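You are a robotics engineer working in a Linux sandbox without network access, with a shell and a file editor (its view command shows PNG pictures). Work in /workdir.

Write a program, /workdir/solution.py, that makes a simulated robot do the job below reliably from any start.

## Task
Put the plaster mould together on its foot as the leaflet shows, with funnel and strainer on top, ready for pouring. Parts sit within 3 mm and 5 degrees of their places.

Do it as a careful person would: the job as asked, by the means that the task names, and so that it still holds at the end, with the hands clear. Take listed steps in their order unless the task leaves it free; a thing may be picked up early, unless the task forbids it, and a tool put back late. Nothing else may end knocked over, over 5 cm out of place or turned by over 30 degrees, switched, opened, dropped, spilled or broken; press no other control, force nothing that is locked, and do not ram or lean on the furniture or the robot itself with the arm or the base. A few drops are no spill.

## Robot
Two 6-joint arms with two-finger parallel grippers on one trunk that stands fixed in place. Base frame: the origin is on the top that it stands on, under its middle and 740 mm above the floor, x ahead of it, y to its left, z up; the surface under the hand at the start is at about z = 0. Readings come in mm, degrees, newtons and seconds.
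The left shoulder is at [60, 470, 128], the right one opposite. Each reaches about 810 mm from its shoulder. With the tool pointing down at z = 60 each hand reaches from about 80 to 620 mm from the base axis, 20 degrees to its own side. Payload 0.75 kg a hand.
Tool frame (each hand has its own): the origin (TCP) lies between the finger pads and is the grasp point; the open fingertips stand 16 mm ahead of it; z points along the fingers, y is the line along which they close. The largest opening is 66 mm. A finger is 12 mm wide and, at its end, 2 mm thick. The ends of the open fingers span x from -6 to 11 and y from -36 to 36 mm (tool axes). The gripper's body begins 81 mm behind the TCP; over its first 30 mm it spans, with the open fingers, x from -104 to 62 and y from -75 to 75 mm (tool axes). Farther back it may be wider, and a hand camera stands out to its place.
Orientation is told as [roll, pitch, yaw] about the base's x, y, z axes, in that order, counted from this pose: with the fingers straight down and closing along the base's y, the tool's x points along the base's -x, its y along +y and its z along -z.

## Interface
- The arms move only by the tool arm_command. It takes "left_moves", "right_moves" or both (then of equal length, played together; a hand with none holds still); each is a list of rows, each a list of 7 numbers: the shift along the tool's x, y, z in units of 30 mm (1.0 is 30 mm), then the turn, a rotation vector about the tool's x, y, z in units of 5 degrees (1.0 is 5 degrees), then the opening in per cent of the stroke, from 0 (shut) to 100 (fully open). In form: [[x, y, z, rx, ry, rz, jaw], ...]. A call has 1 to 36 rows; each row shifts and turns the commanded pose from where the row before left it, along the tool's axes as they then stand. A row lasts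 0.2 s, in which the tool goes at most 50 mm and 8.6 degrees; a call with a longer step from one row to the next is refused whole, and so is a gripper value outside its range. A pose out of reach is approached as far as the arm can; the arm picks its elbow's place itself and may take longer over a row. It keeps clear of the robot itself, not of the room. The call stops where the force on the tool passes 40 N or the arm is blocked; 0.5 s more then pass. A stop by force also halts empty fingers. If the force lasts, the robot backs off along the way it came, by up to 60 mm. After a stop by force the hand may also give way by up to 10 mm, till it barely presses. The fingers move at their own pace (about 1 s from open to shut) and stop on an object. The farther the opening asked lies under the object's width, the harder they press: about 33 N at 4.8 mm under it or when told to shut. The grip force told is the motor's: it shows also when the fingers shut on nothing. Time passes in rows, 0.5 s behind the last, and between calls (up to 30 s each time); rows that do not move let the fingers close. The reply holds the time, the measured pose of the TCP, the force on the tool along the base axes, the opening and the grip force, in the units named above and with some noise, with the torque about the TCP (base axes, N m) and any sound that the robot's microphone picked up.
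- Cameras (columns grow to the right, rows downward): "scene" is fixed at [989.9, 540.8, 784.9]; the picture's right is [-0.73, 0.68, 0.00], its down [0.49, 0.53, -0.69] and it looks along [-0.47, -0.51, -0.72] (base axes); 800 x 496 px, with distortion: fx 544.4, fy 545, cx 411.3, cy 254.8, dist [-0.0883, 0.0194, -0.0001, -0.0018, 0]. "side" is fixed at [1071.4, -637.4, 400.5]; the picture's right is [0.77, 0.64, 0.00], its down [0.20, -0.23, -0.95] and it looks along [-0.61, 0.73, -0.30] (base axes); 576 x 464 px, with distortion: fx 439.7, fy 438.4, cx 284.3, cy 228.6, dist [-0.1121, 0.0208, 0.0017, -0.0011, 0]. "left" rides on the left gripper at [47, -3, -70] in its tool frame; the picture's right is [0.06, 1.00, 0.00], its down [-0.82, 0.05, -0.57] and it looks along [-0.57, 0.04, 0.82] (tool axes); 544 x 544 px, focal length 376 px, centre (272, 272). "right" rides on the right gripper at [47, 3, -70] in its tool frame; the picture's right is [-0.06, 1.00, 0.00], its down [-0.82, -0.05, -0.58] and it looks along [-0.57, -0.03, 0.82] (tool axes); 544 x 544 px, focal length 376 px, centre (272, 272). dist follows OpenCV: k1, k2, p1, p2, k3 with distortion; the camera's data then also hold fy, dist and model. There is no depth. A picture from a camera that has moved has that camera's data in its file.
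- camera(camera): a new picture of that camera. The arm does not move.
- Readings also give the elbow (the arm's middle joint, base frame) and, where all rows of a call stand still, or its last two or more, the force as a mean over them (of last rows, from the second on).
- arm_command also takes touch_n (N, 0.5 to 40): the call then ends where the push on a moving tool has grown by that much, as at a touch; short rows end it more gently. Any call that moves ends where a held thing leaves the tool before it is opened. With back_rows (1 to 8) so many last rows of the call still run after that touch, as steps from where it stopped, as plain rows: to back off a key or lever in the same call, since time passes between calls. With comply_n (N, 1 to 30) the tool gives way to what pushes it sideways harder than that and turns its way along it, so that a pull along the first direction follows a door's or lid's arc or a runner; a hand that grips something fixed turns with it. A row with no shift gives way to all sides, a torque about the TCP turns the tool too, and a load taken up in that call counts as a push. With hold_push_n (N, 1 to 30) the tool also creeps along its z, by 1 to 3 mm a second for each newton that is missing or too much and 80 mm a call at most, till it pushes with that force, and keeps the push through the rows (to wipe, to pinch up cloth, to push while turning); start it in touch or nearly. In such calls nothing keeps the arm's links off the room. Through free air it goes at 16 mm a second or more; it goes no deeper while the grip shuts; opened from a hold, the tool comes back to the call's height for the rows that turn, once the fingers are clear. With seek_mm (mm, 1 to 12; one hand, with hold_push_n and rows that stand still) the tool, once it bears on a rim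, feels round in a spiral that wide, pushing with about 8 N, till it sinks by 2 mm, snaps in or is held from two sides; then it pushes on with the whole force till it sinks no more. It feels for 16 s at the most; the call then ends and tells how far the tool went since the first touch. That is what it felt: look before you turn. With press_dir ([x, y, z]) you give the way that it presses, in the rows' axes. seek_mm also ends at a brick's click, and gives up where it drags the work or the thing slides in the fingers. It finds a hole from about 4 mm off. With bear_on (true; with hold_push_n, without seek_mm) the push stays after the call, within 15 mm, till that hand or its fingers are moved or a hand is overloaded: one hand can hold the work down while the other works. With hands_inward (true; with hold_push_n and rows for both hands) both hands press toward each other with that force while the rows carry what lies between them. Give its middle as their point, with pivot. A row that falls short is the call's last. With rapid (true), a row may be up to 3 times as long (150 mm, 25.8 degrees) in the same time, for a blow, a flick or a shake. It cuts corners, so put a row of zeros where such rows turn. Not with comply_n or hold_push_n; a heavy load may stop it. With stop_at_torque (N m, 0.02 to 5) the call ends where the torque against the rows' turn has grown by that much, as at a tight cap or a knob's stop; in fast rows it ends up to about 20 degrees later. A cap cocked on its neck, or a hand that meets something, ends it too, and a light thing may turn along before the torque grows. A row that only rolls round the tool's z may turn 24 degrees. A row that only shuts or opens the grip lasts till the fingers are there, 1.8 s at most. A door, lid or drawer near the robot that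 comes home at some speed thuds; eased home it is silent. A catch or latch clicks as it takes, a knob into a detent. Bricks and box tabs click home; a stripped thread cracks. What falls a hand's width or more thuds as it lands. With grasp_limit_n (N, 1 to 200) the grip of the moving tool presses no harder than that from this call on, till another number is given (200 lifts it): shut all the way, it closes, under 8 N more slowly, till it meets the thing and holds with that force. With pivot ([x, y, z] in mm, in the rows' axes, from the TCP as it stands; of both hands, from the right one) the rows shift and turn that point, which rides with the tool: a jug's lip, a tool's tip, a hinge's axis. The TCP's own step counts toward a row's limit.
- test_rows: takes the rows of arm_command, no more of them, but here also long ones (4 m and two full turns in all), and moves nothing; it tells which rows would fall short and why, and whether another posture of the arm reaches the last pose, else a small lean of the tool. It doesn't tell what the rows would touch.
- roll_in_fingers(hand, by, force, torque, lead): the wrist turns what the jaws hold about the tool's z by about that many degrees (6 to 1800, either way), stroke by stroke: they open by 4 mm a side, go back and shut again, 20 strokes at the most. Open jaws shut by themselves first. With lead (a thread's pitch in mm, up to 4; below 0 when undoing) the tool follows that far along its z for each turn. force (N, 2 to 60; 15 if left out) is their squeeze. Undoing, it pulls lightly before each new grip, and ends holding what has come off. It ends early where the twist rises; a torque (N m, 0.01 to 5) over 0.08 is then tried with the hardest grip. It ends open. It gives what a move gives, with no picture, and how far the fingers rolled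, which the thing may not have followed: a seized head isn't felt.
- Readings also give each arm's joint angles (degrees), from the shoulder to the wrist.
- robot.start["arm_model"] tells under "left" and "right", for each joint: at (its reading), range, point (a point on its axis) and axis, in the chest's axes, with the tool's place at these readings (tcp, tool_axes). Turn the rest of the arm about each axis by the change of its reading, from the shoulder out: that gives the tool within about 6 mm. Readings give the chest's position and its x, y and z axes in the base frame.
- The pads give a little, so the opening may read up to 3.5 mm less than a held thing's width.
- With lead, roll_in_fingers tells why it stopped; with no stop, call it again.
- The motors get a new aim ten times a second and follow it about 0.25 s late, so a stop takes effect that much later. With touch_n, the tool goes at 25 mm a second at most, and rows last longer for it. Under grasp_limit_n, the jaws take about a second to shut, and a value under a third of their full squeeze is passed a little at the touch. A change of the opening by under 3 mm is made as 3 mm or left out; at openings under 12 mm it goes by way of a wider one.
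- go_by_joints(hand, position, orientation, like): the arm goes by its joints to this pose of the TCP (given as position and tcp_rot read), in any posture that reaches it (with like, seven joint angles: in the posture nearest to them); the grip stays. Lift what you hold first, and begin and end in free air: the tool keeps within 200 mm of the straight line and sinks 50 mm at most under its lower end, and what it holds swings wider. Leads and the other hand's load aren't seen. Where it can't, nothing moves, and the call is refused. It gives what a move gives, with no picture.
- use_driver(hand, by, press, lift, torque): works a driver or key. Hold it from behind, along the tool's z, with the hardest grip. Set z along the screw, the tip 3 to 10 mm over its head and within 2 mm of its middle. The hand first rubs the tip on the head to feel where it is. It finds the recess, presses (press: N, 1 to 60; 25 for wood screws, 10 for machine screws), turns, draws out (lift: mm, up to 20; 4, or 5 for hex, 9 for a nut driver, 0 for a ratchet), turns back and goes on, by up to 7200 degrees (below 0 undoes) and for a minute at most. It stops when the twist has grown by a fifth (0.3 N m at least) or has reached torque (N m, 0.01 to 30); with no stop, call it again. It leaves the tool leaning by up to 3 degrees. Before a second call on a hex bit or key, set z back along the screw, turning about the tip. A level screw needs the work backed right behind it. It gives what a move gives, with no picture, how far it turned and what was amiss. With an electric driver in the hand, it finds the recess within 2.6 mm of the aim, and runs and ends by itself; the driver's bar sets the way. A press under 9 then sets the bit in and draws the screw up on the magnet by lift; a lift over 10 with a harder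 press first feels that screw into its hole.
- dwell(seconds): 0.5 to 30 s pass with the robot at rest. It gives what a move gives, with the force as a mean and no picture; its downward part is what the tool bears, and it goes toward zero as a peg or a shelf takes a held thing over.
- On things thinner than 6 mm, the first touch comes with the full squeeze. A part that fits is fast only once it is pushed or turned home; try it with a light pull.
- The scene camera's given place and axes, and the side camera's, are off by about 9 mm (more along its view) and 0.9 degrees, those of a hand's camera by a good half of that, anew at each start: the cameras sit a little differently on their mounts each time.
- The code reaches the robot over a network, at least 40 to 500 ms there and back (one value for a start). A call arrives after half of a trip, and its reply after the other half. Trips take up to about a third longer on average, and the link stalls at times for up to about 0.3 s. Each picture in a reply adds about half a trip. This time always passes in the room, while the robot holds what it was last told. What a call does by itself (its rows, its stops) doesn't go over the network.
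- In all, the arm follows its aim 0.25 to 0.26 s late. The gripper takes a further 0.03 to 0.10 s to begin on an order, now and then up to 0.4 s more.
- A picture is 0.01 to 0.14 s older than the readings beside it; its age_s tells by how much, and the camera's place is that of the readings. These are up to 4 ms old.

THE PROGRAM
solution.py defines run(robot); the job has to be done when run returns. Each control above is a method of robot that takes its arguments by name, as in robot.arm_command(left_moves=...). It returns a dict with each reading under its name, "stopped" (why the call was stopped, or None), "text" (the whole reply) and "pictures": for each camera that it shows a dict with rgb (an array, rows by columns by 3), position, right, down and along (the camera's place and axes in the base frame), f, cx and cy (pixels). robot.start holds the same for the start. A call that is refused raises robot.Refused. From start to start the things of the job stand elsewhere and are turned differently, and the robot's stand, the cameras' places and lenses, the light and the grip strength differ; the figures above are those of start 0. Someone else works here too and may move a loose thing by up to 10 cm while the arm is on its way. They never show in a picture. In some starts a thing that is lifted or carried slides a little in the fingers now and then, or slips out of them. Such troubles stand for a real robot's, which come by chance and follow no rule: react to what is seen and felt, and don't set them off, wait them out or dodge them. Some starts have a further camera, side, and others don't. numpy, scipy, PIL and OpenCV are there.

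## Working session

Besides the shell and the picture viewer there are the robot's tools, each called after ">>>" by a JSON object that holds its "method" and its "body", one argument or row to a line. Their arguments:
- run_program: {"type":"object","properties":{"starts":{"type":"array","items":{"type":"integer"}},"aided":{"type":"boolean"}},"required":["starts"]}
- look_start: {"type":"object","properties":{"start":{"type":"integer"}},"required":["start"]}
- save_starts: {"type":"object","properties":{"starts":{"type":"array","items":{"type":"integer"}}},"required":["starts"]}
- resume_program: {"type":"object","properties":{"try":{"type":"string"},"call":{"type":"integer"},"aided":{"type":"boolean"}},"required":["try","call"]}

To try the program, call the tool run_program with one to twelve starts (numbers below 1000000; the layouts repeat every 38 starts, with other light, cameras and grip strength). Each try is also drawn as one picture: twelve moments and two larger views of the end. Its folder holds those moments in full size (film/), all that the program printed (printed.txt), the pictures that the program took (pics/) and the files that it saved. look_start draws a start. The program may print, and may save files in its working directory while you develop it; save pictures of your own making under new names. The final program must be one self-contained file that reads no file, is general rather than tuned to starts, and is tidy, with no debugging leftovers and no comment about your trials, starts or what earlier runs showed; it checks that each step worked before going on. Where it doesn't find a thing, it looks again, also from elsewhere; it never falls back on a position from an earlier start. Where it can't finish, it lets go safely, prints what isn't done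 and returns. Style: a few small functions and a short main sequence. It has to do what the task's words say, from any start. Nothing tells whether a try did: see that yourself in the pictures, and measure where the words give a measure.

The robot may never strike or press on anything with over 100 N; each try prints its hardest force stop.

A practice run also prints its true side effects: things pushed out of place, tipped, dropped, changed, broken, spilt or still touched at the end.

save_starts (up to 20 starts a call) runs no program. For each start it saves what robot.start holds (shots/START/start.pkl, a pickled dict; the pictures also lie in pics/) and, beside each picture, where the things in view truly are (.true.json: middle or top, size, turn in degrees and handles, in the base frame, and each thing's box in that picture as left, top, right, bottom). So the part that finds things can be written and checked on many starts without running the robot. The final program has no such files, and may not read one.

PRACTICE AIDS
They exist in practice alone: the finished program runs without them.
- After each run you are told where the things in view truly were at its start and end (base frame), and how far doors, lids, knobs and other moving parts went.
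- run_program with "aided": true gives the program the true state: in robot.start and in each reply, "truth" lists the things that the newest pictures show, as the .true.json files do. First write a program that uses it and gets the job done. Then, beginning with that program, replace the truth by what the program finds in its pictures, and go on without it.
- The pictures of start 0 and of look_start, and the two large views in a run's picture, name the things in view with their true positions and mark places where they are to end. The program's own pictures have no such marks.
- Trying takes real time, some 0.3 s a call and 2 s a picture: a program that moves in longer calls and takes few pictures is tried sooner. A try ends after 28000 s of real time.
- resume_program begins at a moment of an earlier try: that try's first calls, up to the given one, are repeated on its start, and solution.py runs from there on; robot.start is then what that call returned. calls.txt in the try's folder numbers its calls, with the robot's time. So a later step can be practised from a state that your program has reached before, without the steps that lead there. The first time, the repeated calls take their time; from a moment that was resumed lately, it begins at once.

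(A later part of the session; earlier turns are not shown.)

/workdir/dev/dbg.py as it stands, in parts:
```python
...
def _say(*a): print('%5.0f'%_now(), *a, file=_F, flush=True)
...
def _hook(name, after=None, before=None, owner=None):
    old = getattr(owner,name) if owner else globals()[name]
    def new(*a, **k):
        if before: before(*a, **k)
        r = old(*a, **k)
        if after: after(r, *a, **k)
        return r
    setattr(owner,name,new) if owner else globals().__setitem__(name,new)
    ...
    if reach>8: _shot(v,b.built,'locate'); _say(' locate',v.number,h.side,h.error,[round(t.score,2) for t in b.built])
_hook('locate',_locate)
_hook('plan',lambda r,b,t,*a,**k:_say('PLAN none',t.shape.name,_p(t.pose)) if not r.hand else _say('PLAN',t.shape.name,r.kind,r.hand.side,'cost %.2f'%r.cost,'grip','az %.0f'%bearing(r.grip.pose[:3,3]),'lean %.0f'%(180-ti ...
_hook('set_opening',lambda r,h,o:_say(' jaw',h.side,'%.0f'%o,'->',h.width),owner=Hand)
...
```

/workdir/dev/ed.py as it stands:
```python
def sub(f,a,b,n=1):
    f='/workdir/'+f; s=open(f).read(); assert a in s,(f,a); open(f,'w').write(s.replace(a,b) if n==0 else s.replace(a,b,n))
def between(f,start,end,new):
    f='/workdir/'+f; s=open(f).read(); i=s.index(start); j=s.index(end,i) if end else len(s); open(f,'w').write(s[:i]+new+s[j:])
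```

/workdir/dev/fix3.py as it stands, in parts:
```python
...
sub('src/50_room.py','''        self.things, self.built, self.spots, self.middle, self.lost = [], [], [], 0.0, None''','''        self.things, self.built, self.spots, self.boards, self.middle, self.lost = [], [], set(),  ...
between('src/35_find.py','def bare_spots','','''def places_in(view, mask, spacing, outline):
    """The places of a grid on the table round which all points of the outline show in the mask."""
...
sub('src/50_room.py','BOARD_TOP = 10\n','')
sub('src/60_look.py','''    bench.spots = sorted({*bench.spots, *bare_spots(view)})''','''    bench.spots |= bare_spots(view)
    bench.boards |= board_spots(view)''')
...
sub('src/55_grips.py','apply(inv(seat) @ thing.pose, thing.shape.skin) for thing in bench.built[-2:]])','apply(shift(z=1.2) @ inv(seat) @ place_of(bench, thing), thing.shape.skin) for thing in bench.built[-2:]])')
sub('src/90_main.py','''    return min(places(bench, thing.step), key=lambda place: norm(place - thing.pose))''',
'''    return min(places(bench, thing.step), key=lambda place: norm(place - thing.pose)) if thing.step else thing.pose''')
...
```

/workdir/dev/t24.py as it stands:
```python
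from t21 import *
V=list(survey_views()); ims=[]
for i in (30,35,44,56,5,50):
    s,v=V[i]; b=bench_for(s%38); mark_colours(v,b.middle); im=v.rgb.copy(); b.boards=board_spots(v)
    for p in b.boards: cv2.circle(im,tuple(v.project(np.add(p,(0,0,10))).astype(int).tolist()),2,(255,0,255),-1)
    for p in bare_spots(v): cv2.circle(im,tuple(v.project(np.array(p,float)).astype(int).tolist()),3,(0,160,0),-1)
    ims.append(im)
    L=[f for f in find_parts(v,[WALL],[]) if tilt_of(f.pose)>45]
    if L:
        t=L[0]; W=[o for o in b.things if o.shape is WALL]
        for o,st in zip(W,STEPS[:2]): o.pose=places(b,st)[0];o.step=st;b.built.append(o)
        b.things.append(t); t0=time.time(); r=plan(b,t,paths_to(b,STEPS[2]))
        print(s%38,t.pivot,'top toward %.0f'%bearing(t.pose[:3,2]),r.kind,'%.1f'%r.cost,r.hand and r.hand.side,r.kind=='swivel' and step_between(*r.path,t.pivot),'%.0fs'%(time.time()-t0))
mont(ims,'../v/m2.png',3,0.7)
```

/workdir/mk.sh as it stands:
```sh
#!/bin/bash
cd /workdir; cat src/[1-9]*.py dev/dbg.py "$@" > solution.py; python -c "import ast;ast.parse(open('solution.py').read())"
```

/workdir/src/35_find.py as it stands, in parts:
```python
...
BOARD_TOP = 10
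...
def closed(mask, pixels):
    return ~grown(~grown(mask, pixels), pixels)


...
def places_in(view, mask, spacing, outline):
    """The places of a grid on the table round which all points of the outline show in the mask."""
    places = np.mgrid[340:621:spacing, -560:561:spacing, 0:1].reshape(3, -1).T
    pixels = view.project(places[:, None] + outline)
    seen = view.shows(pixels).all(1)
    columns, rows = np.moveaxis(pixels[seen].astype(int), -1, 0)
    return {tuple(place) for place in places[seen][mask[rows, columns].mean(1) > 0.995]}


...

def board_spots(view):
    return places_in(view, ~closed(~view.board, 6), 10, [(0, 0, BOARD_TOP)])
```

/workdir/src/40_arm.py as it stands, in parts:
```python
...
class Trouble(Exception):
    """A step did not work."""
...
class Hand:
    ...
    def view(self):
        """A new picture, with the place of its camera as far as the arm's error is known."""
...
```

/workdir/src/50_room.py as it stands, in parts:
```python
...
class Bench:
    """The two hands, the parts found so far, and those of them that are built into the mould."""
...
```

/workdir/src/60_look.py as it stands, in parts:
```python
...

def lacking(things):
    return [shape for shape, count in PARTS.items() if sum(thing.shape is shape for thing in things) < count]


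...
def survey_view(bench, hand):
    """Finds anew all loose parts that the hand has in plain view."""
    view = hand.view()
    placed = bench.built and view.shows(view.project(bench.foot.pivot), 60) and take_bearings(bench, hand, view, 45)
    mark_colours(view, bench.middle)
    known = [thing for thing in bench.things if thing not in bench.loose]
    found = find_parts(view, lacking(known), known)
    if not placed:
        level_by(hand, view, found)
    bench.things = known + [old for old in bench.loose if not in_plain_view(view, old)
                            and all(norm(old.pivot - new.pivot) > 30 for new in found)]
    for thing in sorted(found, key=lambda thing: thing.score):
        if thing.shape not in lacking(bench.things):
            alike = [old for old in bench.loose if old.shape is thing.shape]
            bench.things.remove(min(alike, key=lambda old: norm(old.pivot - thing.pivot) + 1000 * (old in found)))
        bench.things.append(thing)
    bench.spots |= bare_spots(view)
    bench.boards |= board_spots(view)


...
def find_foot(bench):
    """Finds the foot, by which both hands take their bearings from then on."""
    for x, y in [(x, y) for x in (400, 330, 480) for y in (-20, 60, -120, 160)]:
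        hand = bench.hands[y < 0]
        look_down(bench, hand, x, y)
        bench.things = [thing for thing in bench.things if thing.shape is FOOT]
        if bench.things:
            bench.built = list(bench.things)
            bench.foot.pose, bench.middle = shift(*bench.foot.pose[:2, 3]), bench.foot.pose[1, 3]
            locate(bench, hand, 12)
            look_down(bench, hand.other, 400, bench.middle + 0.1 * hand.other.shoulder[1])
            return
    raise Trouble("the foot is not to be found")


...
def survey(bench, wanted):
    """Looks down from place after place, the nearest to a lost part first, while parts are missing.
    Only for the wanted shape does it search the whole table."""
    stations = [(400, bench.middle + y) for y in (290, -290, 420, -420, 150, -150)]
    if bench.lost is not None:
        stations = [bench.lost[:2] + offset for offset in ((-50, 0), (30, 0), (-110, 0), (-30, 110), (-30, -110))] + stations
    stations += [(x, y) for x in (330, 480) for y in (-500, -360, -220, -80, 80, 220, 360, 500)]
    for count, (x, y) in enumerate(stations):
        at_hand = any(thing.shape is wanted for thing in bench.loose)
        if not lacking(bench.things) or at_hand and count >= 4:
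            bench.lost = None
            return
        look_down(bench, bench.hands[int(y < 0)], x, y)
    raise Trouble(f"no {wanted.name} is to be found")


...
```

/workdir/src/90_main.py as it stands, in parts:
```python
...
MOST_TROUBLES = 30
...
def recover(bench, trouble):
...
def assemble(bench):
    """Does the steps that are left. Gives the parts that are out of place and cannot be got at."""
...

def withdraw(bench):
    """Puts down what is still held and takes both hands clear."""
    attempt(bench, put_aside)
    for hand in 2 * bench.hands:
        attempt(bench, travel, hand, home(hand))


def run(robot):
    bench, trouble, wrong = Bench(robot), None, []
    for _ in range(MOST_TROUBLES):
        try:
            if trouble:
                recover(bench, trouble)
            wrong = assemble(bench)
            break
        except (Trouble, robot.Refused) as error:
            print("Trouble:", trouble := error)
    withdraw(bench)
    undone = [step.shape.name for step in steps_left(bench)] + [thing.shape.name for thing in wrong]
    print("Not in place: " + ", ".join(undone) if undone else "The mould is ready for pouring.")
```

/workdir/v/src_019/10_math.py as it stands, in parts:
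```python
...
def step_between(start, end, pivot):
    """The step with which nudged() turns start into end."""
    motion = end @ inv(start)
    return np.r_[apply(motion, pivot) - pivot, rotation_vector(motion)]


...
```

View /workdir/v/m2.png

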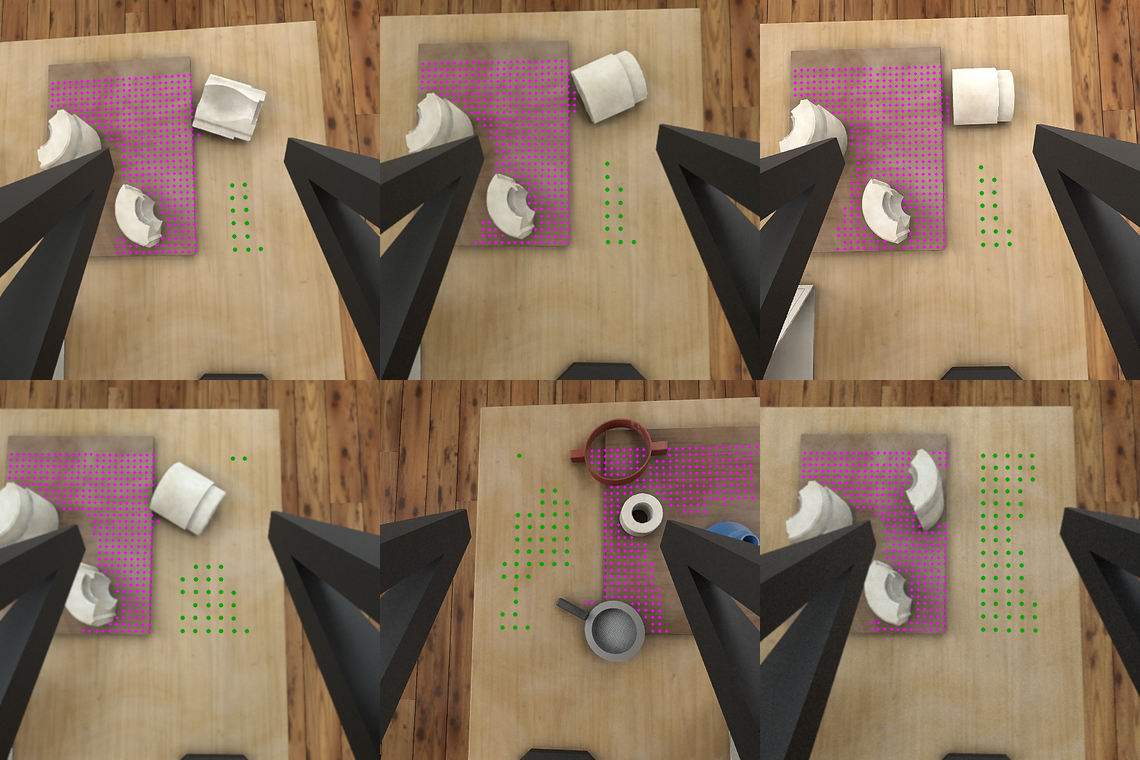

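```bash
cd /workdir/dev && python - <<'E'
from ed import *
sub('src/35_find.py','340:621:spacing','340:661:spacing')
between('src/35_find.py','def board_spots','','''def board_spots(view, old):
    """The places that a board covers, by the picture and the old ones that it does not show bare."""
    top = [(0, 0, BOARD_TOP)]
    return old - places_in(view, view.table, 10, top) | places_in(view, ~closed(~view.board, 6), 10, top)


''')
sub('src/60_look.py','bench.boards |= board_spots(view)','bench.boards = board_spots(view, bench.boards)')
sub('dev/t24.py','board_spots(v)','board_spots(v,set())')
sub('src/60_look.py','''def lacking(''','''class NotFound(Trouble):
    """A search of the whole table was in vain."""


def lacking(''')
sub('src/60_look.py','raise Trouble("the foot is not to be found")','raise NotFound("the foot is not to be found")')
sub('src/60_look.py','raise Trouble(f"no {wanted.name} is to be found")','raise NotFound(f"no {wanted.name} is to be found")')
between('src/90_main.py','    bench, trouble, wrong = Bench','    withdraw(bench)\n    undone','''    bench, troubles, wrong = Bench(robot), [], []
    while len(troubles) < MOST_TROUBLES and sum(isinstance(trouble, NotFound) for trouble in troubles) < 2:
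        try:
            if troubles:
                recover(bench, troubles[-1])
            wrong = assemble(bench)
            break
        except (Trouble, robot.Refused) as trouble:
            print("Trouble:", trouble)
            troubles.append(trouble)
''')
sub('dev/dbg.py',"_hook('locate',_locate)","_hook('locate',_locate)\n_hook('swivel',lambda r,b,t,ro:_say('SWIVEL',step_between(*ro.path,t.pivot)))")
E
cd .. && ./mk.sh
```

```text
(no output)
```

>>> {"method": "run_program", "body": {
  "starts": [19,16,6,7,11,18],
  "aided": true
}}

```text
start 19: the program ran to its end; ended at 3877 s after 1930 calls; force stops 0; side effects: none; picture: runs/020_start19/film.png
truly, at the start (base frame, mm): mould foot middle [473.0, -13.0, 15.0], turned 91.0 degrees; mould wall middle [576.0, -484.0, 20.0], turned 24.0 degrees; mould wall middle [497.0, -249.0, 55.0], turned -170.0 degrees; mould wall middle [394.0, -347.0, 55.0], turned 50.0 degrees; mould hoop middle [619.0, 355.0, 19.0], turned 82.0 degrees; pouring collar middle [510.0, 350.0, 25.0], turned 90.0 degrees; slip funnel middle [460.0, 225.0, 42.0], turned 180.0 degrees; slip strainer middle [404.0, 365.0, 21.0], turned 93.0 degrees; mould leaflet middle [169.0, 16.0, 133.0], turned 92.0 degrees; mould fittings board middle [495.0, 280.0, 5.0], turned 90.0 degrees; mould wall board middle [495.0, -300.0, 5.0], turned 90.0 degrees
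truly, at the end (base frame, mm): mould foot middle [436.0, 18.0, 15.0], turned 94.0 degrees; mould wall middle [366.0, -98.0, 45.0], turned -61.0 degrees; mould wall middle [423.0, 45.0, 65.0], turned 53.0 degrees; mould wall middle [418.0, -6.0, 65.0], turned 169.0 degrees; mould hoop middle [619.0, 355.0, 19.0], turned 82.0 degrees; pouring collar middle [510.0, 350.0, 25.0], turned 90.0 degrees; slip funnel middle [460.0, 225.0, 42.0], turned 180.0 degrees; slip strainer middle [404.0, 365.0, 21.0], turned 93.0 degrees; mould wall board middle [495.0, -300.0, 5.0], turned 90.0 degrees; mould fittings board middle [495.0, 280.0, 5.0], turned 90.0 degrees
Trouble: no grip takes the wall to its place
Trouble: no grip takes the wall to its place
Trouble: no grip takes the wall to its place
Trouble: the wall cannot be brought over its seat
Trouble: the wall cannot be brought over its seat
Trouble: the wall cannot be brought over its seat
Trouble: the mould is not where it was
Trouble: the wall cannot be brought over its seat
Trouble: the wall cannot be brought over its seat
Trouble: the wall cannot be brought over its seat
Trouble: the wall cannot be brought over its seat
Trouble: the wall cannot be brought over its seat
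Trouble: the wall cannot be brought over its seat
Trouble: the wall cannot be brought over its seat
Trouble: the wall cannot be brought over its seat
Trouble: the wall cannot be brought over its seat
Trouble: the wall cannot be brought over its seat
Trouble: the wall cannot be brought over its seat
Trouble: the wall is not seen in the hand
Trouble: the wall is not seen in the hand
Trouble: the wall cannot be brought over its seat
Trouble: the wall cannot be brought over its seat
Trouble: the wall cannot be brought over its seat
Trouble: the wall cannot be brought over its seat
Trouble: the wall cannot be brought over its seat
Trouble: the wall cannot be brought over its seat
Trouble: the wall cannot be brought over its seat
Trouble: the wall cannot be brought over its seat
Trouble: the wall cannot be brought over its seat
Trouble: the mould is not where it was
Not in place: wall, hoop, collar, funnel, strainer

start 16: the program ran to its end; ended at 1004 s after 429 calls; force stops 0; side effects: none; picture: runs/020_start16/film.png
truly, at the start (base frame, mm): mould foot middle [470.0, -10.0, 15.0], turned 90.0 degrees; mould wall middle [558.0, -479.0, 21.0], turned 159.0 degrees; mould wall middle [497.0, -249.0, 55.0], turned -170.0 degrees; mould wall middle [394.0, -347.0, 55.0], turned 50.0 degrees; mould hoop middle [590.0, 245.0, 19.0], turned 100.0 degrees; pouring collar middle [510.0, 350.0, 25.0], turned 90.0 degrees; slip funnel middle [460.0, 225.0, 42.0], turned 180.0 degrees; slip strainer middle [384.0, 372.0, 21.0], turned 65.0 degrees; mould leaflet middle [173.0, -4.0, 133.0], turned 90.0 degrees; mould fittings board middle [495.0, 280.0, 5.0], turned 90.0 degrees; mould wall board middle [495.0, -300.0, 5.0], turned 90.0 degrees
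truly, at the end (base frame, mm): mould foot middle [470.0, -10.0, 15.0], turned 90.0 degrees; mould wall middle [499.0, -8.0, 65.0], turned -59.0 degrees; mould wall middle [455.0, 13.0, 65.0], turned 61.0 degrees; mould wall middle [458.0, -36.0, 65.0], turned -180.0 degrees; mould hoop middle [471.0, -11.0, 95.0], turned 90.0 degrees; pouring collar middle [471.0, -9.0, 119.0], turned 89.0 degrees; slip funnel middle [471.0, -9.0, 146.0], turned 2.0 degrees; slip strainer middle [472.0, 16.0, 178.0], turned 90.0 degrees; mould wall board middle [495.0, -300.0, 5.0], turned 90.0 degrees; mould fittings board middle [495.0, 280.0, 5.0], turned 90.0 degrees
Trouble: no grip takes the wall to its place
The mould is ready for pouring.

start 6: the program ran to its end; ended at 1517 s after 726 calls; force stops 0; side effects: none; picture: runs/020_start6/film.png
truly, at the start (base frame, mm): mould foot middle [470.0, -10.0, 15.0], turned 90.0 degrees; mould wall middle [520.0, -392.0, 55.0], turned 77.0 degrees; mould wall middle [503.0, -256.0, 55.0], turned -171.0 degrees; mould wall middle [399.0, -352.0, 55.0], turned 49.0 degrees; mould hoop middle [590.0, 245.0, 19.0], turned 100.0 degrees; pouring collar middle [510.0, 350.0, 25.0], turned 90.0 degrees; slip funnel middle [460.0, 225.0, 42.0], turned 180.0 degrees; slip strainer middle [379.0, 400.0, 21.0], turned -28.0 degrees; mould leaflet middle [183.0, 10.0, 133.0], turned 89.0 degrees; mould fittings board middle [495.0, 280.0, 5.0], turned 90.0 degrees; mould wall board middle [500.0, -307.0, 5.0], turned 89.0 degrees
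truly, at the end (base frame, mm): mould foot middle [470.0, -10.0, 15.0], turned 90.0 degrees; mould wall middle [447.0, -119.0, 23.0], turned -75.0 degrees; mould wall middle [454.0, 14.0, 65.0], turned 60.0 degrees; mould wall middle [456.0, -36.0, 65.0], turned 180.0 degrees; mould hoop middle [590.0, 245.0, 19.0], turned 100.0 degrees; pouring collar middle [510.0, 350.0, 25.0], turned 90.0 degrees; slip funnel middle [460.0, 225.0, 42.0], turned 180.0 degrees; slip strainer middle [379.0, 400.0, 21.0], turned -28.0 degrees; mould wall board middle [500.0, -306.0, 5.0], turned 89.0 degrees; mould fittings board middle [495.0, 280.0, 5.0], turned 90.0 degrees
Trouble: no grip takes the wall to its place
Trouble: no grip takes the wall to its place
Trouble: no grip takes the wall to its place
Trouble: no grip takes the wall to its place
Trouble: no grip takes the wall to its place
Trouble: stopped in row 5 (right hand): the held thing left the tool
Trouble: no grip takes the wall to its place
Trouble: no grip takes the wall to its place
Trouble: no grip takes the wall to its place
Trouble: no grip takes the wall to its place
Trouble: no grip takes the wall to its place
Trouble: no grip takes the wall to its place
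Trouble: no grip takes the wall to its place
Trouble: no grip takes the wall to its place
Trouble: no grip takes the wall to its place
Trouble: no grip takes the wall to its place
Trouble: no grip takes the wall to its place
Trouble: no grip takes the wall to its place
Trouble: no grip takes the wall to its place
Trouble: no grip takes the wall to its place
Trouble: no grip takes the wall to its place
Trouble: no grip takes the wall to its place
Trouble: no grip takes the wall to its place
Trouble: no grip takes the wall to its place
Trouble: no grip takes the wall to its place
Trouble: no grip takes the wall to its place
Trouble: no grip takes the wall to its place
Trouble: no grip takes the wall to its place
Trouble: no grip takes the wall to its place
Trouble: no grip takes the wall to its place
Not in place: wall, hoop, collar, funnel, strainer

start 7: the program ran to its end; ended at 5165 s after 2712 calls; force stops 0; side effects: none; picture: runs/020_start7/film.png
truly, at the start (base frame, mm): mould foot middle [470.0, -10.0, 15.0], turned 90.0 degrees; mould wall middle [518.0, -381.0, 55.0], turned -157.0 degrees; mould wall middle [497.0, -249.0, 55.0], turned -170.0 degrees; mould wall middle [394.0, -347.0, 55.0], turned 50.0 degrees; mould hoop middle [590.0, 245.0, 19.0], turned 100.0 degrees; pouring collar middle [510.0, 350.0, 25.0], turned 90.0 degrees; slip funnel middle [460.0, 225.0, 42.0], turned 180.0 degrees; slip strainer middle [360.0, 423.0, 15.0], turned 92.0 degrees; mould leaflet middle [163.0, 6.0, 133.0], turned 91.0 degrees; mould fittings board middle [495.0, 280.0, 5.0], turned 90.0 degrees; mould wall board middle [495.0, -300.0, 5.0], turned 90.0 degrees
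truly, at the end (base frame, mm): mould foot middle [470.0, -8.0, 15.0], turned 92.0 degrees; mould wall middle [398.0, -113.0, 45.0], turned -52.0 degrees; mould wall middle [454.0, 15.0, 65.0], turned 62.0 degrees; mould wall middle [459.0, -34.0, 65.0], turned -176.0 degrees; mould hoop middle [590.0, 245.0, 19.0], turned 100.0 degrees; pouring collar middle [510.0, 350.0, 25.0], turned 90.0 degrees; slip funnel middle [460.0, 225.0, 42.0], turned 180.0 degrees; slip strainer middle [360.0, 423.0, 15.0], turned 92.0 degrees; mould wall board middle [495.0, -300.0, 5.0], turned 90.0 degrees; mould fittings board middle [495.0, 280.0, 5.0], turned 90.0 degrees
Trouble: stopped in row 23 (right hand): the held thing left the tool
Trouble: stopped in row 6 (right hand): the held thing left the tool
Trouble: no grip takes the wall to its place
Trouble: stopped in row 5 (right hand): the held thing left the tool
Trouble: no grip takes the wall to its place
Trouble: no grip takes the wall to its place
Trouble: no grip takes the wall to its place
Trouble: stopped in row 1 (right hand): the held thing left the tool
Trouble: stopped in row 1 (right hand): the held thing left the tool
Trouble: stopped in row 5 (right hand): the held thing left the tool
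Trouble: no grip takes the wall to its place
Trouble: no grip takes the wall to its place
Trouble: no grip takes the wall to its place
Trouble: no grip takes the wall to its place
Trouble: no grip takes the wall to its place
Trouble: no grip takes the wall to its place
Trouble: no grip takes the wall to its place
Trouble: no grip takes the wall to its place
Trouble: no grip takes the wall to its place
Trouble: stopped in row 5 (right hand): the held thing left the tool
Trouble: no grip takes the wall to its place
Trouble: no grip takes the wall to its place
Trouble: no grip takes the wall to its place
Trouble: no grip takes the wall to its place
Trouble: no grip takes the wall to its place
Trouble: no grip takes the wall to its place
Trouble: no grip takes the wall to its place
Trouble: no grip takes the wall to its place
Trouble: no grip takes the wall to its place
Trouble: stopped in row 5 (right hand): the held thing left the tool
Trouble: the wall is not in the fingers
Not in place: wall, hoop, collar, funnel, strainer

start 11: the program ran to its end; ended at 474 s after 232 calls; force stops 0; side effects: none; picture: runs/020_start11/film.png
truly, at the start (base frame, mm): mould foot middle [470.0, -60.0, 15.0], turned 90.0 degrees; mould wall middle [594.0, -437.0, 55.0], turned -137.0 degrees; mould wall middle [497.0, -299.0, 55.0], turned -170.0 degrees; mould wall middle [394.0, -397.0, 55.0], turned 50.0 degrees; mould hoop middle [590.0, 195.0, 19.0], turned 100.0 degrees; pouring collar middle [510.0, 300.0, 25.0], turned 90.0 degrees; slip funnel middle [460.0, 175.0, 42.0], turned 180.0 degrees; slip strainer middle [329.0, 326.0, 21.0], turned -173.0 degrees; mould leaflet middle [179.0, -56.0, 133.0], turned 92.0 degrees; mould fittings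 board middle [495.0, 230.0, 5.0], turned 90.0 degrees; mould wall board middle [495.0, -350.0, 5.0], turned 90.0 degrees
truly, at the end (base frame, mm): mould foot middle [470.0, -60.0, 15.0], turned 90.0 degrees; mould wall middle [499.0, -59.0, 65.0], turned -60.0 degrees; mould wall middle [454.0, -37.0, 65.0], turned 60.0 degrees; mould wall middle [457.0, -87.0, 65.0], turned -180.0 degrees; mould hoop middle [471.0, -61.0, 95.0], turned 90.0 degrees; pouring collar middle [470.0, -60.0, 119.0], turned 99.0 degrees; slip funnel middle [470.0, -61.0, 146.0], turned 31.0 degrees; slip strainer middle [470.0, -37.0, 178.0], turned 91.0 degrees; mould wall board middle [495.0, -350.0, 5.0], turned 90.0 degrees; mould fittings board middle [495.0, 230.0, 5.0], turned 90.0 degrees
The mould is ready for pouring.

start 18: the program ran to its end; ended at 837 s after 310 calls; force stops 0; side effects: none; picture: runs/020_start18/film.png
truly, at the start (base frame, mm): mould foot middle [470.0, 90.0, 15.0], turned 90.0 degrees; mould wall middle [606.0, -303.0, 55.0], turned 53.0 degrees; mould wall middle [510.0, -299.0, 55.0], turned 78.0 degrees; mould wall middle [394.0, -247.0, 55.0], turned 50.0 degrees; mould hoop middle [590.0, 345.0, 19.0], turned 100.0 degrees; pouring collar middle [510.0, 450.0, 25.0], turned 90.0 degrees; slip funnel middle [460.0, 325.0, 42.0], turned 180.0 degrees; slip strainer middle [332.0, 497.0, 21.0], turned 115.0 degrees; mould leaflet middle [190.0, 90.0, 133.0], turned 90.0 degrees; mould wall board middle [495.0, -200.0, 5.0], turned 90.0 degrees; mould fittings board middle [495.0, 380.0, 5.0], turned 90.0 degrees
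truly, at the end (base frame, mm): mould foot middle [470.0, 90.0, 15.0], turned 90.0 degrees; mould wall middle [499.0, 91.0, 65.0], turned -60.0 degrees; mould wall middle [457.0, 64.0, 65.0], turned 179.0 degrees; mould wall middle [455.0, 114.0, 65.0], turned 60.0 degrees; mould hoop middle [471.0, 90.0, 95.0], turned 90.0 degrees; pouring collar middle [470.0, 91.0, 119.0], turned 90.0 degrees; slip funnel middle [471.0, 92.0, 146.0], turned 134.0 degrees; slip strainer middle [472.0, 117.0, 178.0], turned 89.0 degrees; mould fittings board middle [495.0, 380.0, 5.0], turned 90.0 degrees; mould wall board middle [495.0, -200.0, 5.0], turned 90.0 degrees; mould leaflet middle [190.0, 90.0, 133.0], turned 90.0 degrees
Trouble: the wall is not where it was
The mould is ready for pouring.
```

```bash
cd /workdir; wc -l src/*.py; cat src/55_grips.py
```

```text
   86 src/10_math.py
  136 src/20_shapes.py
  252 src/30_vision.py
  129 src/35_find.py
  160 src/40_arm.py
  175 src/50_room.py
  195 src/55_grips.py
  146 src/60_look.py
  147 src/70_skills.py
  165 src/90_main.py
 1591 total
# ---------------------------------------------------------------- choosing grips and routes

Grip = namedtuple("Grip", "pose held width opening lead_in cost seats")
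Route = namedtuple("Route", "cost hand grip path kind")
STAND_OFF, LIFT, DETOUR_COST, DEAD_END_COST = 45, 25, 1.5, 20


def pinches(frames, leans, depth, width, cost=0.0, seats=True):
    """Grips that come along the z of each frame, close along its y and lean about that. The
    fingertips go depth beyond the frame's origin."""
    poses = [(frame @ turn("y", lean) @ turn("z", flip) @ shift(-3.6, 0, depth - 16), lean)
             for frame in frames for lean in leans for flip in (0, 180)]
    return [Grip(pose, pose, width, min(width + 16, FULL_OPENING), pose @ shift(z=-26), cost + (lean / 30) ** 2, seats)
            for pose, lean in poses]


def across(azimuth, radius, z):
    """A frame that looks down on a part and closes along its radius."""
    return turn("z", azimuth) @ shift(radius, 0, z) @ turn("x", 180) @ turn("z", 90)


def astride(azimuth, radius, z):
    """A frame that looks down on a lug or handle and closes across it."""
    return turn("z", azimuth) @ shift(radius, 0, z) @ turn("y", 180)


def edge_grips(side, roll):
    """Grips for a wall on its back: they come down steeply on one edge, and it rolls into line."""
    frame = across(45 * side, 41.5, 37)
    grips = pinches([frame @ turn("y", 90 * side)], range(-36, 37, 18), 6, 19, roll / 20, seats=False)
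    steeper = nudged(np.eye(4), np.array([0, 0, 0, 0, 0, roll * side]), frame[:3, 3])
    return [grip._replace(pose=steeper @ grip.pose, lead_in=steeper @ grip.lead_in, opening=40) for grip in grips]


def scoop_grips():
    """Grips for a wall on its face: one fingertip slides along the table and under its upper end,
    which tips up into line."""
    tip = shift(11.4, 0, 75.5)
    grips = pinches([tip @ turn("y", 31) @ across(0, FULL_OPENING / 2, 0)], [0], 0, 31, 5, seats=False)
    held = pinches([tip @ across(0, 21, 0)], [0], 0, 31)
    return [grip._replace(held=level.pose, lead_in=shift(3, 0, 18) @ grip.pose, opening=FULL_OPENING)
            for grip, level in zip(grips, held)]


FLIP = turn("x", 180)
TOUCHES = pinches([shift(50.9, 0, 33) @ turn("y", -90) @ turn("z", 90)], (-30, -15, 0, 15, 30), -6, 34)
GRIPS = {
    WALL: [grip for a in range(-14, 15, 7) for lean in range(-42, 43, 6)
           for grip in pinches([across(a, 30.6, 83)], [lean], 11.5 - (lean / 27) ** 2, 33, (a / 20) ** 2)]
    + [grip for side in (-1, 1) for roll in (15, 28) for grip in edge_grips(side, roll)] + scoop_grips(),
    HOOP: pinches([astride(a, 63, 9) for a in (0, 180)], range(-9, 55, 9), 3, 13.5),
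    COLLAR: pinches([across(a, 0, 20) for a in range(0, 360, 15)], (0, 12, 24, 36, 48), 4, 58)
    + pinches([across(a, 0, 17) @ FLIP for a in range(0, 360, 15)], (0, 24, 48, 70, 90), 4, 58, seats=False),
    FUNNEL: pinches([across(a, 39, 60) for a in range(0, 360, 30)], range(-48, 49, 12), 6, 4)
    + pinches([across(a, 0, 9) @ FLIP for a in range(0, 360, 30)], (0, 20, 40, 60, 80), 4, 26.8, seats=False),
    STRAINER: pinches([astride(0, 58, 18)], range(-36, 55, 9), 3, 11.8)
    + pinches([astride(0, 82, 17) @ FLIP], range(-45, 46, 15), 2, 11.8, seats=False),
}


def grip_costs(hand, shape, paths, grips, obstacles):
    """What it costs to bring a shape along each of the paths by each of the grips; inf where the
    hand cannot get to a path's end, stand off from there, or reach its beginning."""
    grasps, openings = np.array([grip.pose for grip in grips]), np.array([grip.opening for grip in grips])
    firsts, poses = (np.array([path[end] for path in paths])[:, None] for end in (0, -1))
    tools = poses @ grasps
    joints = hand.joints(np.array([tools, tools @ shift(z=-STAND_OFF), firsts @ grasps]))
    margin = joint_margin(joints).min(0)
    floors = (poses[..., 2, :3] @ shape.hull.T).min(-1) + poses[..., 2, 3]
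    tips = tools[..., 2, :] @ (3.6, 0, 16, 1) - 5 * abs(tools[..., 2, 0]) - (openings / 2 + 2) * abs(tools[..., 2, 1])
    costs = np.where((margin > 0) & (tips > floors - 1), np.maximum(0, 1 - margin / 12), np.inf)
    rows, columns = np.nonzero(np.isfinite(costs))
    bare = copy.copy(hand)
    bare.load = None
    for first in range(0, len(rows), 100):
        row, column = rows[first:first + 100], columns[first:first + 100]
        gap = np.minimum(*(clearance(bare, stage[row, column], openings[column], obstacles) for stage in joints[:2]))
        costs[row, column] += np.where(gap > 4, np.maximum(0, 1 - gap / 20), np.inf)
    return costs


def cheapest(hand, shape, paths, grips, costs, obstacles):
    """For each path, the cheapest of the grips with their costs that also serves for it, and that cost."""
    usable = np.flatnonzero(np.isfinite(costs))
    if not len(usable):
        return [None] * len(paths), np.full(len(paths), np.inf)
    held = [grips[k]._replace(pose=grips[k].held) for k in usable]
    totals = grip_costs(hand, shape, paths, held, obstacles) + costs[usable]
    return [grips[k] for k in usable[totals.argmin(1)]], totals.min(1)


def from_above(pose):
    return [shift(z=LIFT) @ pose, pose]


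def stages(bench, thing, kind):
    """The places at which a thing may change grips, the nearest to the mould first, and the ways it
    may be turned there: level in the air, at rest on the bare table, or put aside just as it is."""
    if kind == "air":
        places = [(x, bench.middle + y, z) for x in (400, 470) for y in (-170, -90, 0, 90, 170) for z in (160, 230)]
        turns = [turn("z", yaw) @ turn("y", 90) @ turn("z", spin) for yaw in (-110, -70, 70, 110) for spin in (0, 90, 180, 270)]
        turns += [turn("z", yaw) for yaw in range(0, 360, 30) if thing.shape is WALL]
    else:
        places, rest = sorted(bench.spots), thing.pose if kind == "aside" else thing.shape.rests[0]
        turns = [turn("z", yaw) @ thing.shape.grounded(rest) for yaw in range(0, 360, 15)]
    others, chosen = bench.obstacles(None, [thing])[:, :3], []
    room = norm(apply(turns[0], thing.shape.hull)[:, :2], axis=1).max() + 16
    for place in sorted(places, key=lambda place: norm(place - bench.foot.pivot) + 0.3 * norm(place - thing.pivot)):
        gap = norm((others - place)[:, :2], axis=1)[others[:, 2] > place[2] - 70].min(initial=999)
        if gap > room and all(norm(np.subtract(place, old)) > 35 for old in chosen):
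            chosen.append(place)
    return chosen[:20], turns


def detours(bench, thing, kind, starts, finishes):
    """The routes to a change of grips. starts and finishes tell, for each hand, what each grip
    costs before and after that."""
    shape, (places, turns), obstacles = thing.shape, stages(bench, thing, kind), bench.obstacles(None, [thing])
    for rank, place in enumerate(places):
        paths = [from_above(shift(*place) @ pose) for pose in turns]
        after = {hand: cheapest(hand, shape, paths, GRIPS[shape], finishes[hand], obstacles)[1] for hand in bench.hands}
        for hand, grips, costs in starts:
            chosen, totals = cheapest(hand, shape, paths, grips, costs, obstacles)
            totals += after[hand.other] if kind == "air" else np.minimum(np.minimum(*after.values()), DEAD_END_COST)
            totals += DETOUR_COST + rank / 30 + bench.whims(1)
            yield Route(totals.min(), hand, chosen[totals.argmin()], paths[totals.argmin()], kind)


def swivels(bench, thing):
    """The routes that turn a wall where it lies, with two fingertips on its back, till it can be gripped."""
    obstacles = surroundings(bench, thing, bench.hands[0])
    offsets = [np.zeros(3)] + [apply(turn("z", way), (22, 0, 0)) for way in range(0, 360, 60)]
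    steps = np.array([[*offset, 0, 0, angle] for offset in offsets for angle in range(-90, 91, 15)])
    paths = [[thing.pose, nudged(thing.pose, step, thing.pivot)] for step in steps]
    room = norm((obstacles[:, :3] - thing.pivot - steps[:, None, :3])[..., :2], axis=2).min(1)
    ends = [from_above(path[-1]) for path in paths]
    after = np.min([grip_costs(hand, WALL, ends, scoop_grips(), obstacles) for hand in bench.hands], (0, 2))
    effort = 3 * np.minimum(after, 3) + norm(steps, axis=1) / 60 + np.maximum(0, 66 - room) / 8 + bench.whims(len(steps))
    for hand in bench.hands:
        rolls = hand.joints(np.array(paths)[:, :, None] @ np.array([grip.pose for grip in TOUCHES]))[..., 5]
        before = grip_costs(hand, WALL, [from_above(thing.pose)], TOUCHES, obstacles) + [grip.cost for grip in TOUCHES]
        costs = before + grip_costs(hand, WALL, paths, TOUCHES, obstacles) + effort[:, None]
        costs[abs(rolls[:, 1] - rolls[:, 0]) > 180] = np.inf
        path, grip = np.unravel_index(costs.argmin(), costs.shape)
        yield Route(costs.min(), hand, TOUCHES[grip], paths[path], "swivel")


def surroundings(bench, thing, hand):
    """What to keep clear of in gripping a thing. A wall that lies on the table is gripped so low
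    that the boards count too."""
    in_mould = norm((thing.pivot - bench.foot.pivot)[:2]) < 50
    obstacles = bench.obstacles(hand if hand.other.load else None, [thing] + bench.built * bool(in_mould))
    floor = apply(thing.pose, thing.shape.hull)[:, 2].min()
    if thing.shape is WALL and tilt_of(thing.pose) > 45 and floor < BOARD_TOP / 2:
        boards = [(x, y, floor + BOARD_TOP, 0) for x, y, _ in bench.boards if norm(thing.pivot[:2] - (x, y)) < 160]
        return np.vstack([obstacles, *boards])
    return obstacles


def misfits(bench, grips, seat):
    """0 for each grip with which a part can be put into the seat, inf if a finger would touch the mould."""
    skin = np.vstack([apply(shift(z=1.2) @ inv(seat) @ place_of(bench, thing), thing.shape.skin) for thing in bench.built[-2:]])
    return np.array([0 if grip.seats and not Gripper(grip.width, 0).contains(apply(inv(grip.held), skin)).any() else np.inf
                     for grip in grips])


def plan(bench, thing, paths, kinds=("seat", "table", "air"), handing_over=False):
    """The cheapest route for a thing: by one of the paths into its seat, or to a change of grips."""
    shape, grips, beside = thing.shape, GRIPS[thing.shape], bench.obstacles(None, [thing, *bench.built])
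    own = np.array([grip.cost for grip in grips]) + bench.whims(len(grips))
    holders, routes = [hand for hand in bench.hands if hand.load is thing], [Route(np.inf, None, None, None, None)]
    misfit = misfits(bench, grips, paths[0][-1])
    if holders and not handing_over:
        starts = [(hand, [hand.grip._replace(held=hand.grasp)], np.zeros(1)) for hand in holders]
        misfit_now = misfits(bench, [holders[0].grip], paths[0][-1])
    else:
        misfit_now, lift = misfit, [from_above(thing.pose)]
        starts = [(hand, grips, own + grip_costs(hand, shape, lift, grips, surroundings(bench, thing, hand))[0])
                  for hand in bench.hands if not hand.load]
    for kind in kinds:
        if kind == "seat":
            for hand, choice, costs in starts:
                chosen, totals = cheapest(hand, shape, paths, choice, costs + misfit_now, beside)
                routes.append(Route(totals.min(), hand, chosen[totals.argmin()], paths[totals.argmin()], kind))
        else:
            finishes = {hand: own + misfit + grip_costs(hand, shape, paths, grips, beside).min(0) for hand in bench.hands}
            routes += detours(bench, thing, kind, starts, finishes)
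        best = min(routes, key=lambda route: route.cost)
        if best.cost < (3 + bench.setbacks / 2 if kind == "seat" and not holders else DEAD_END_COST):
            break
    if not best.hand and not holders and shape is WALL and thing.pose[2, 0] > 0.9:
        return min([best, *swivels(bench, thing)], key=lambda route: route.cost)
    return best
```

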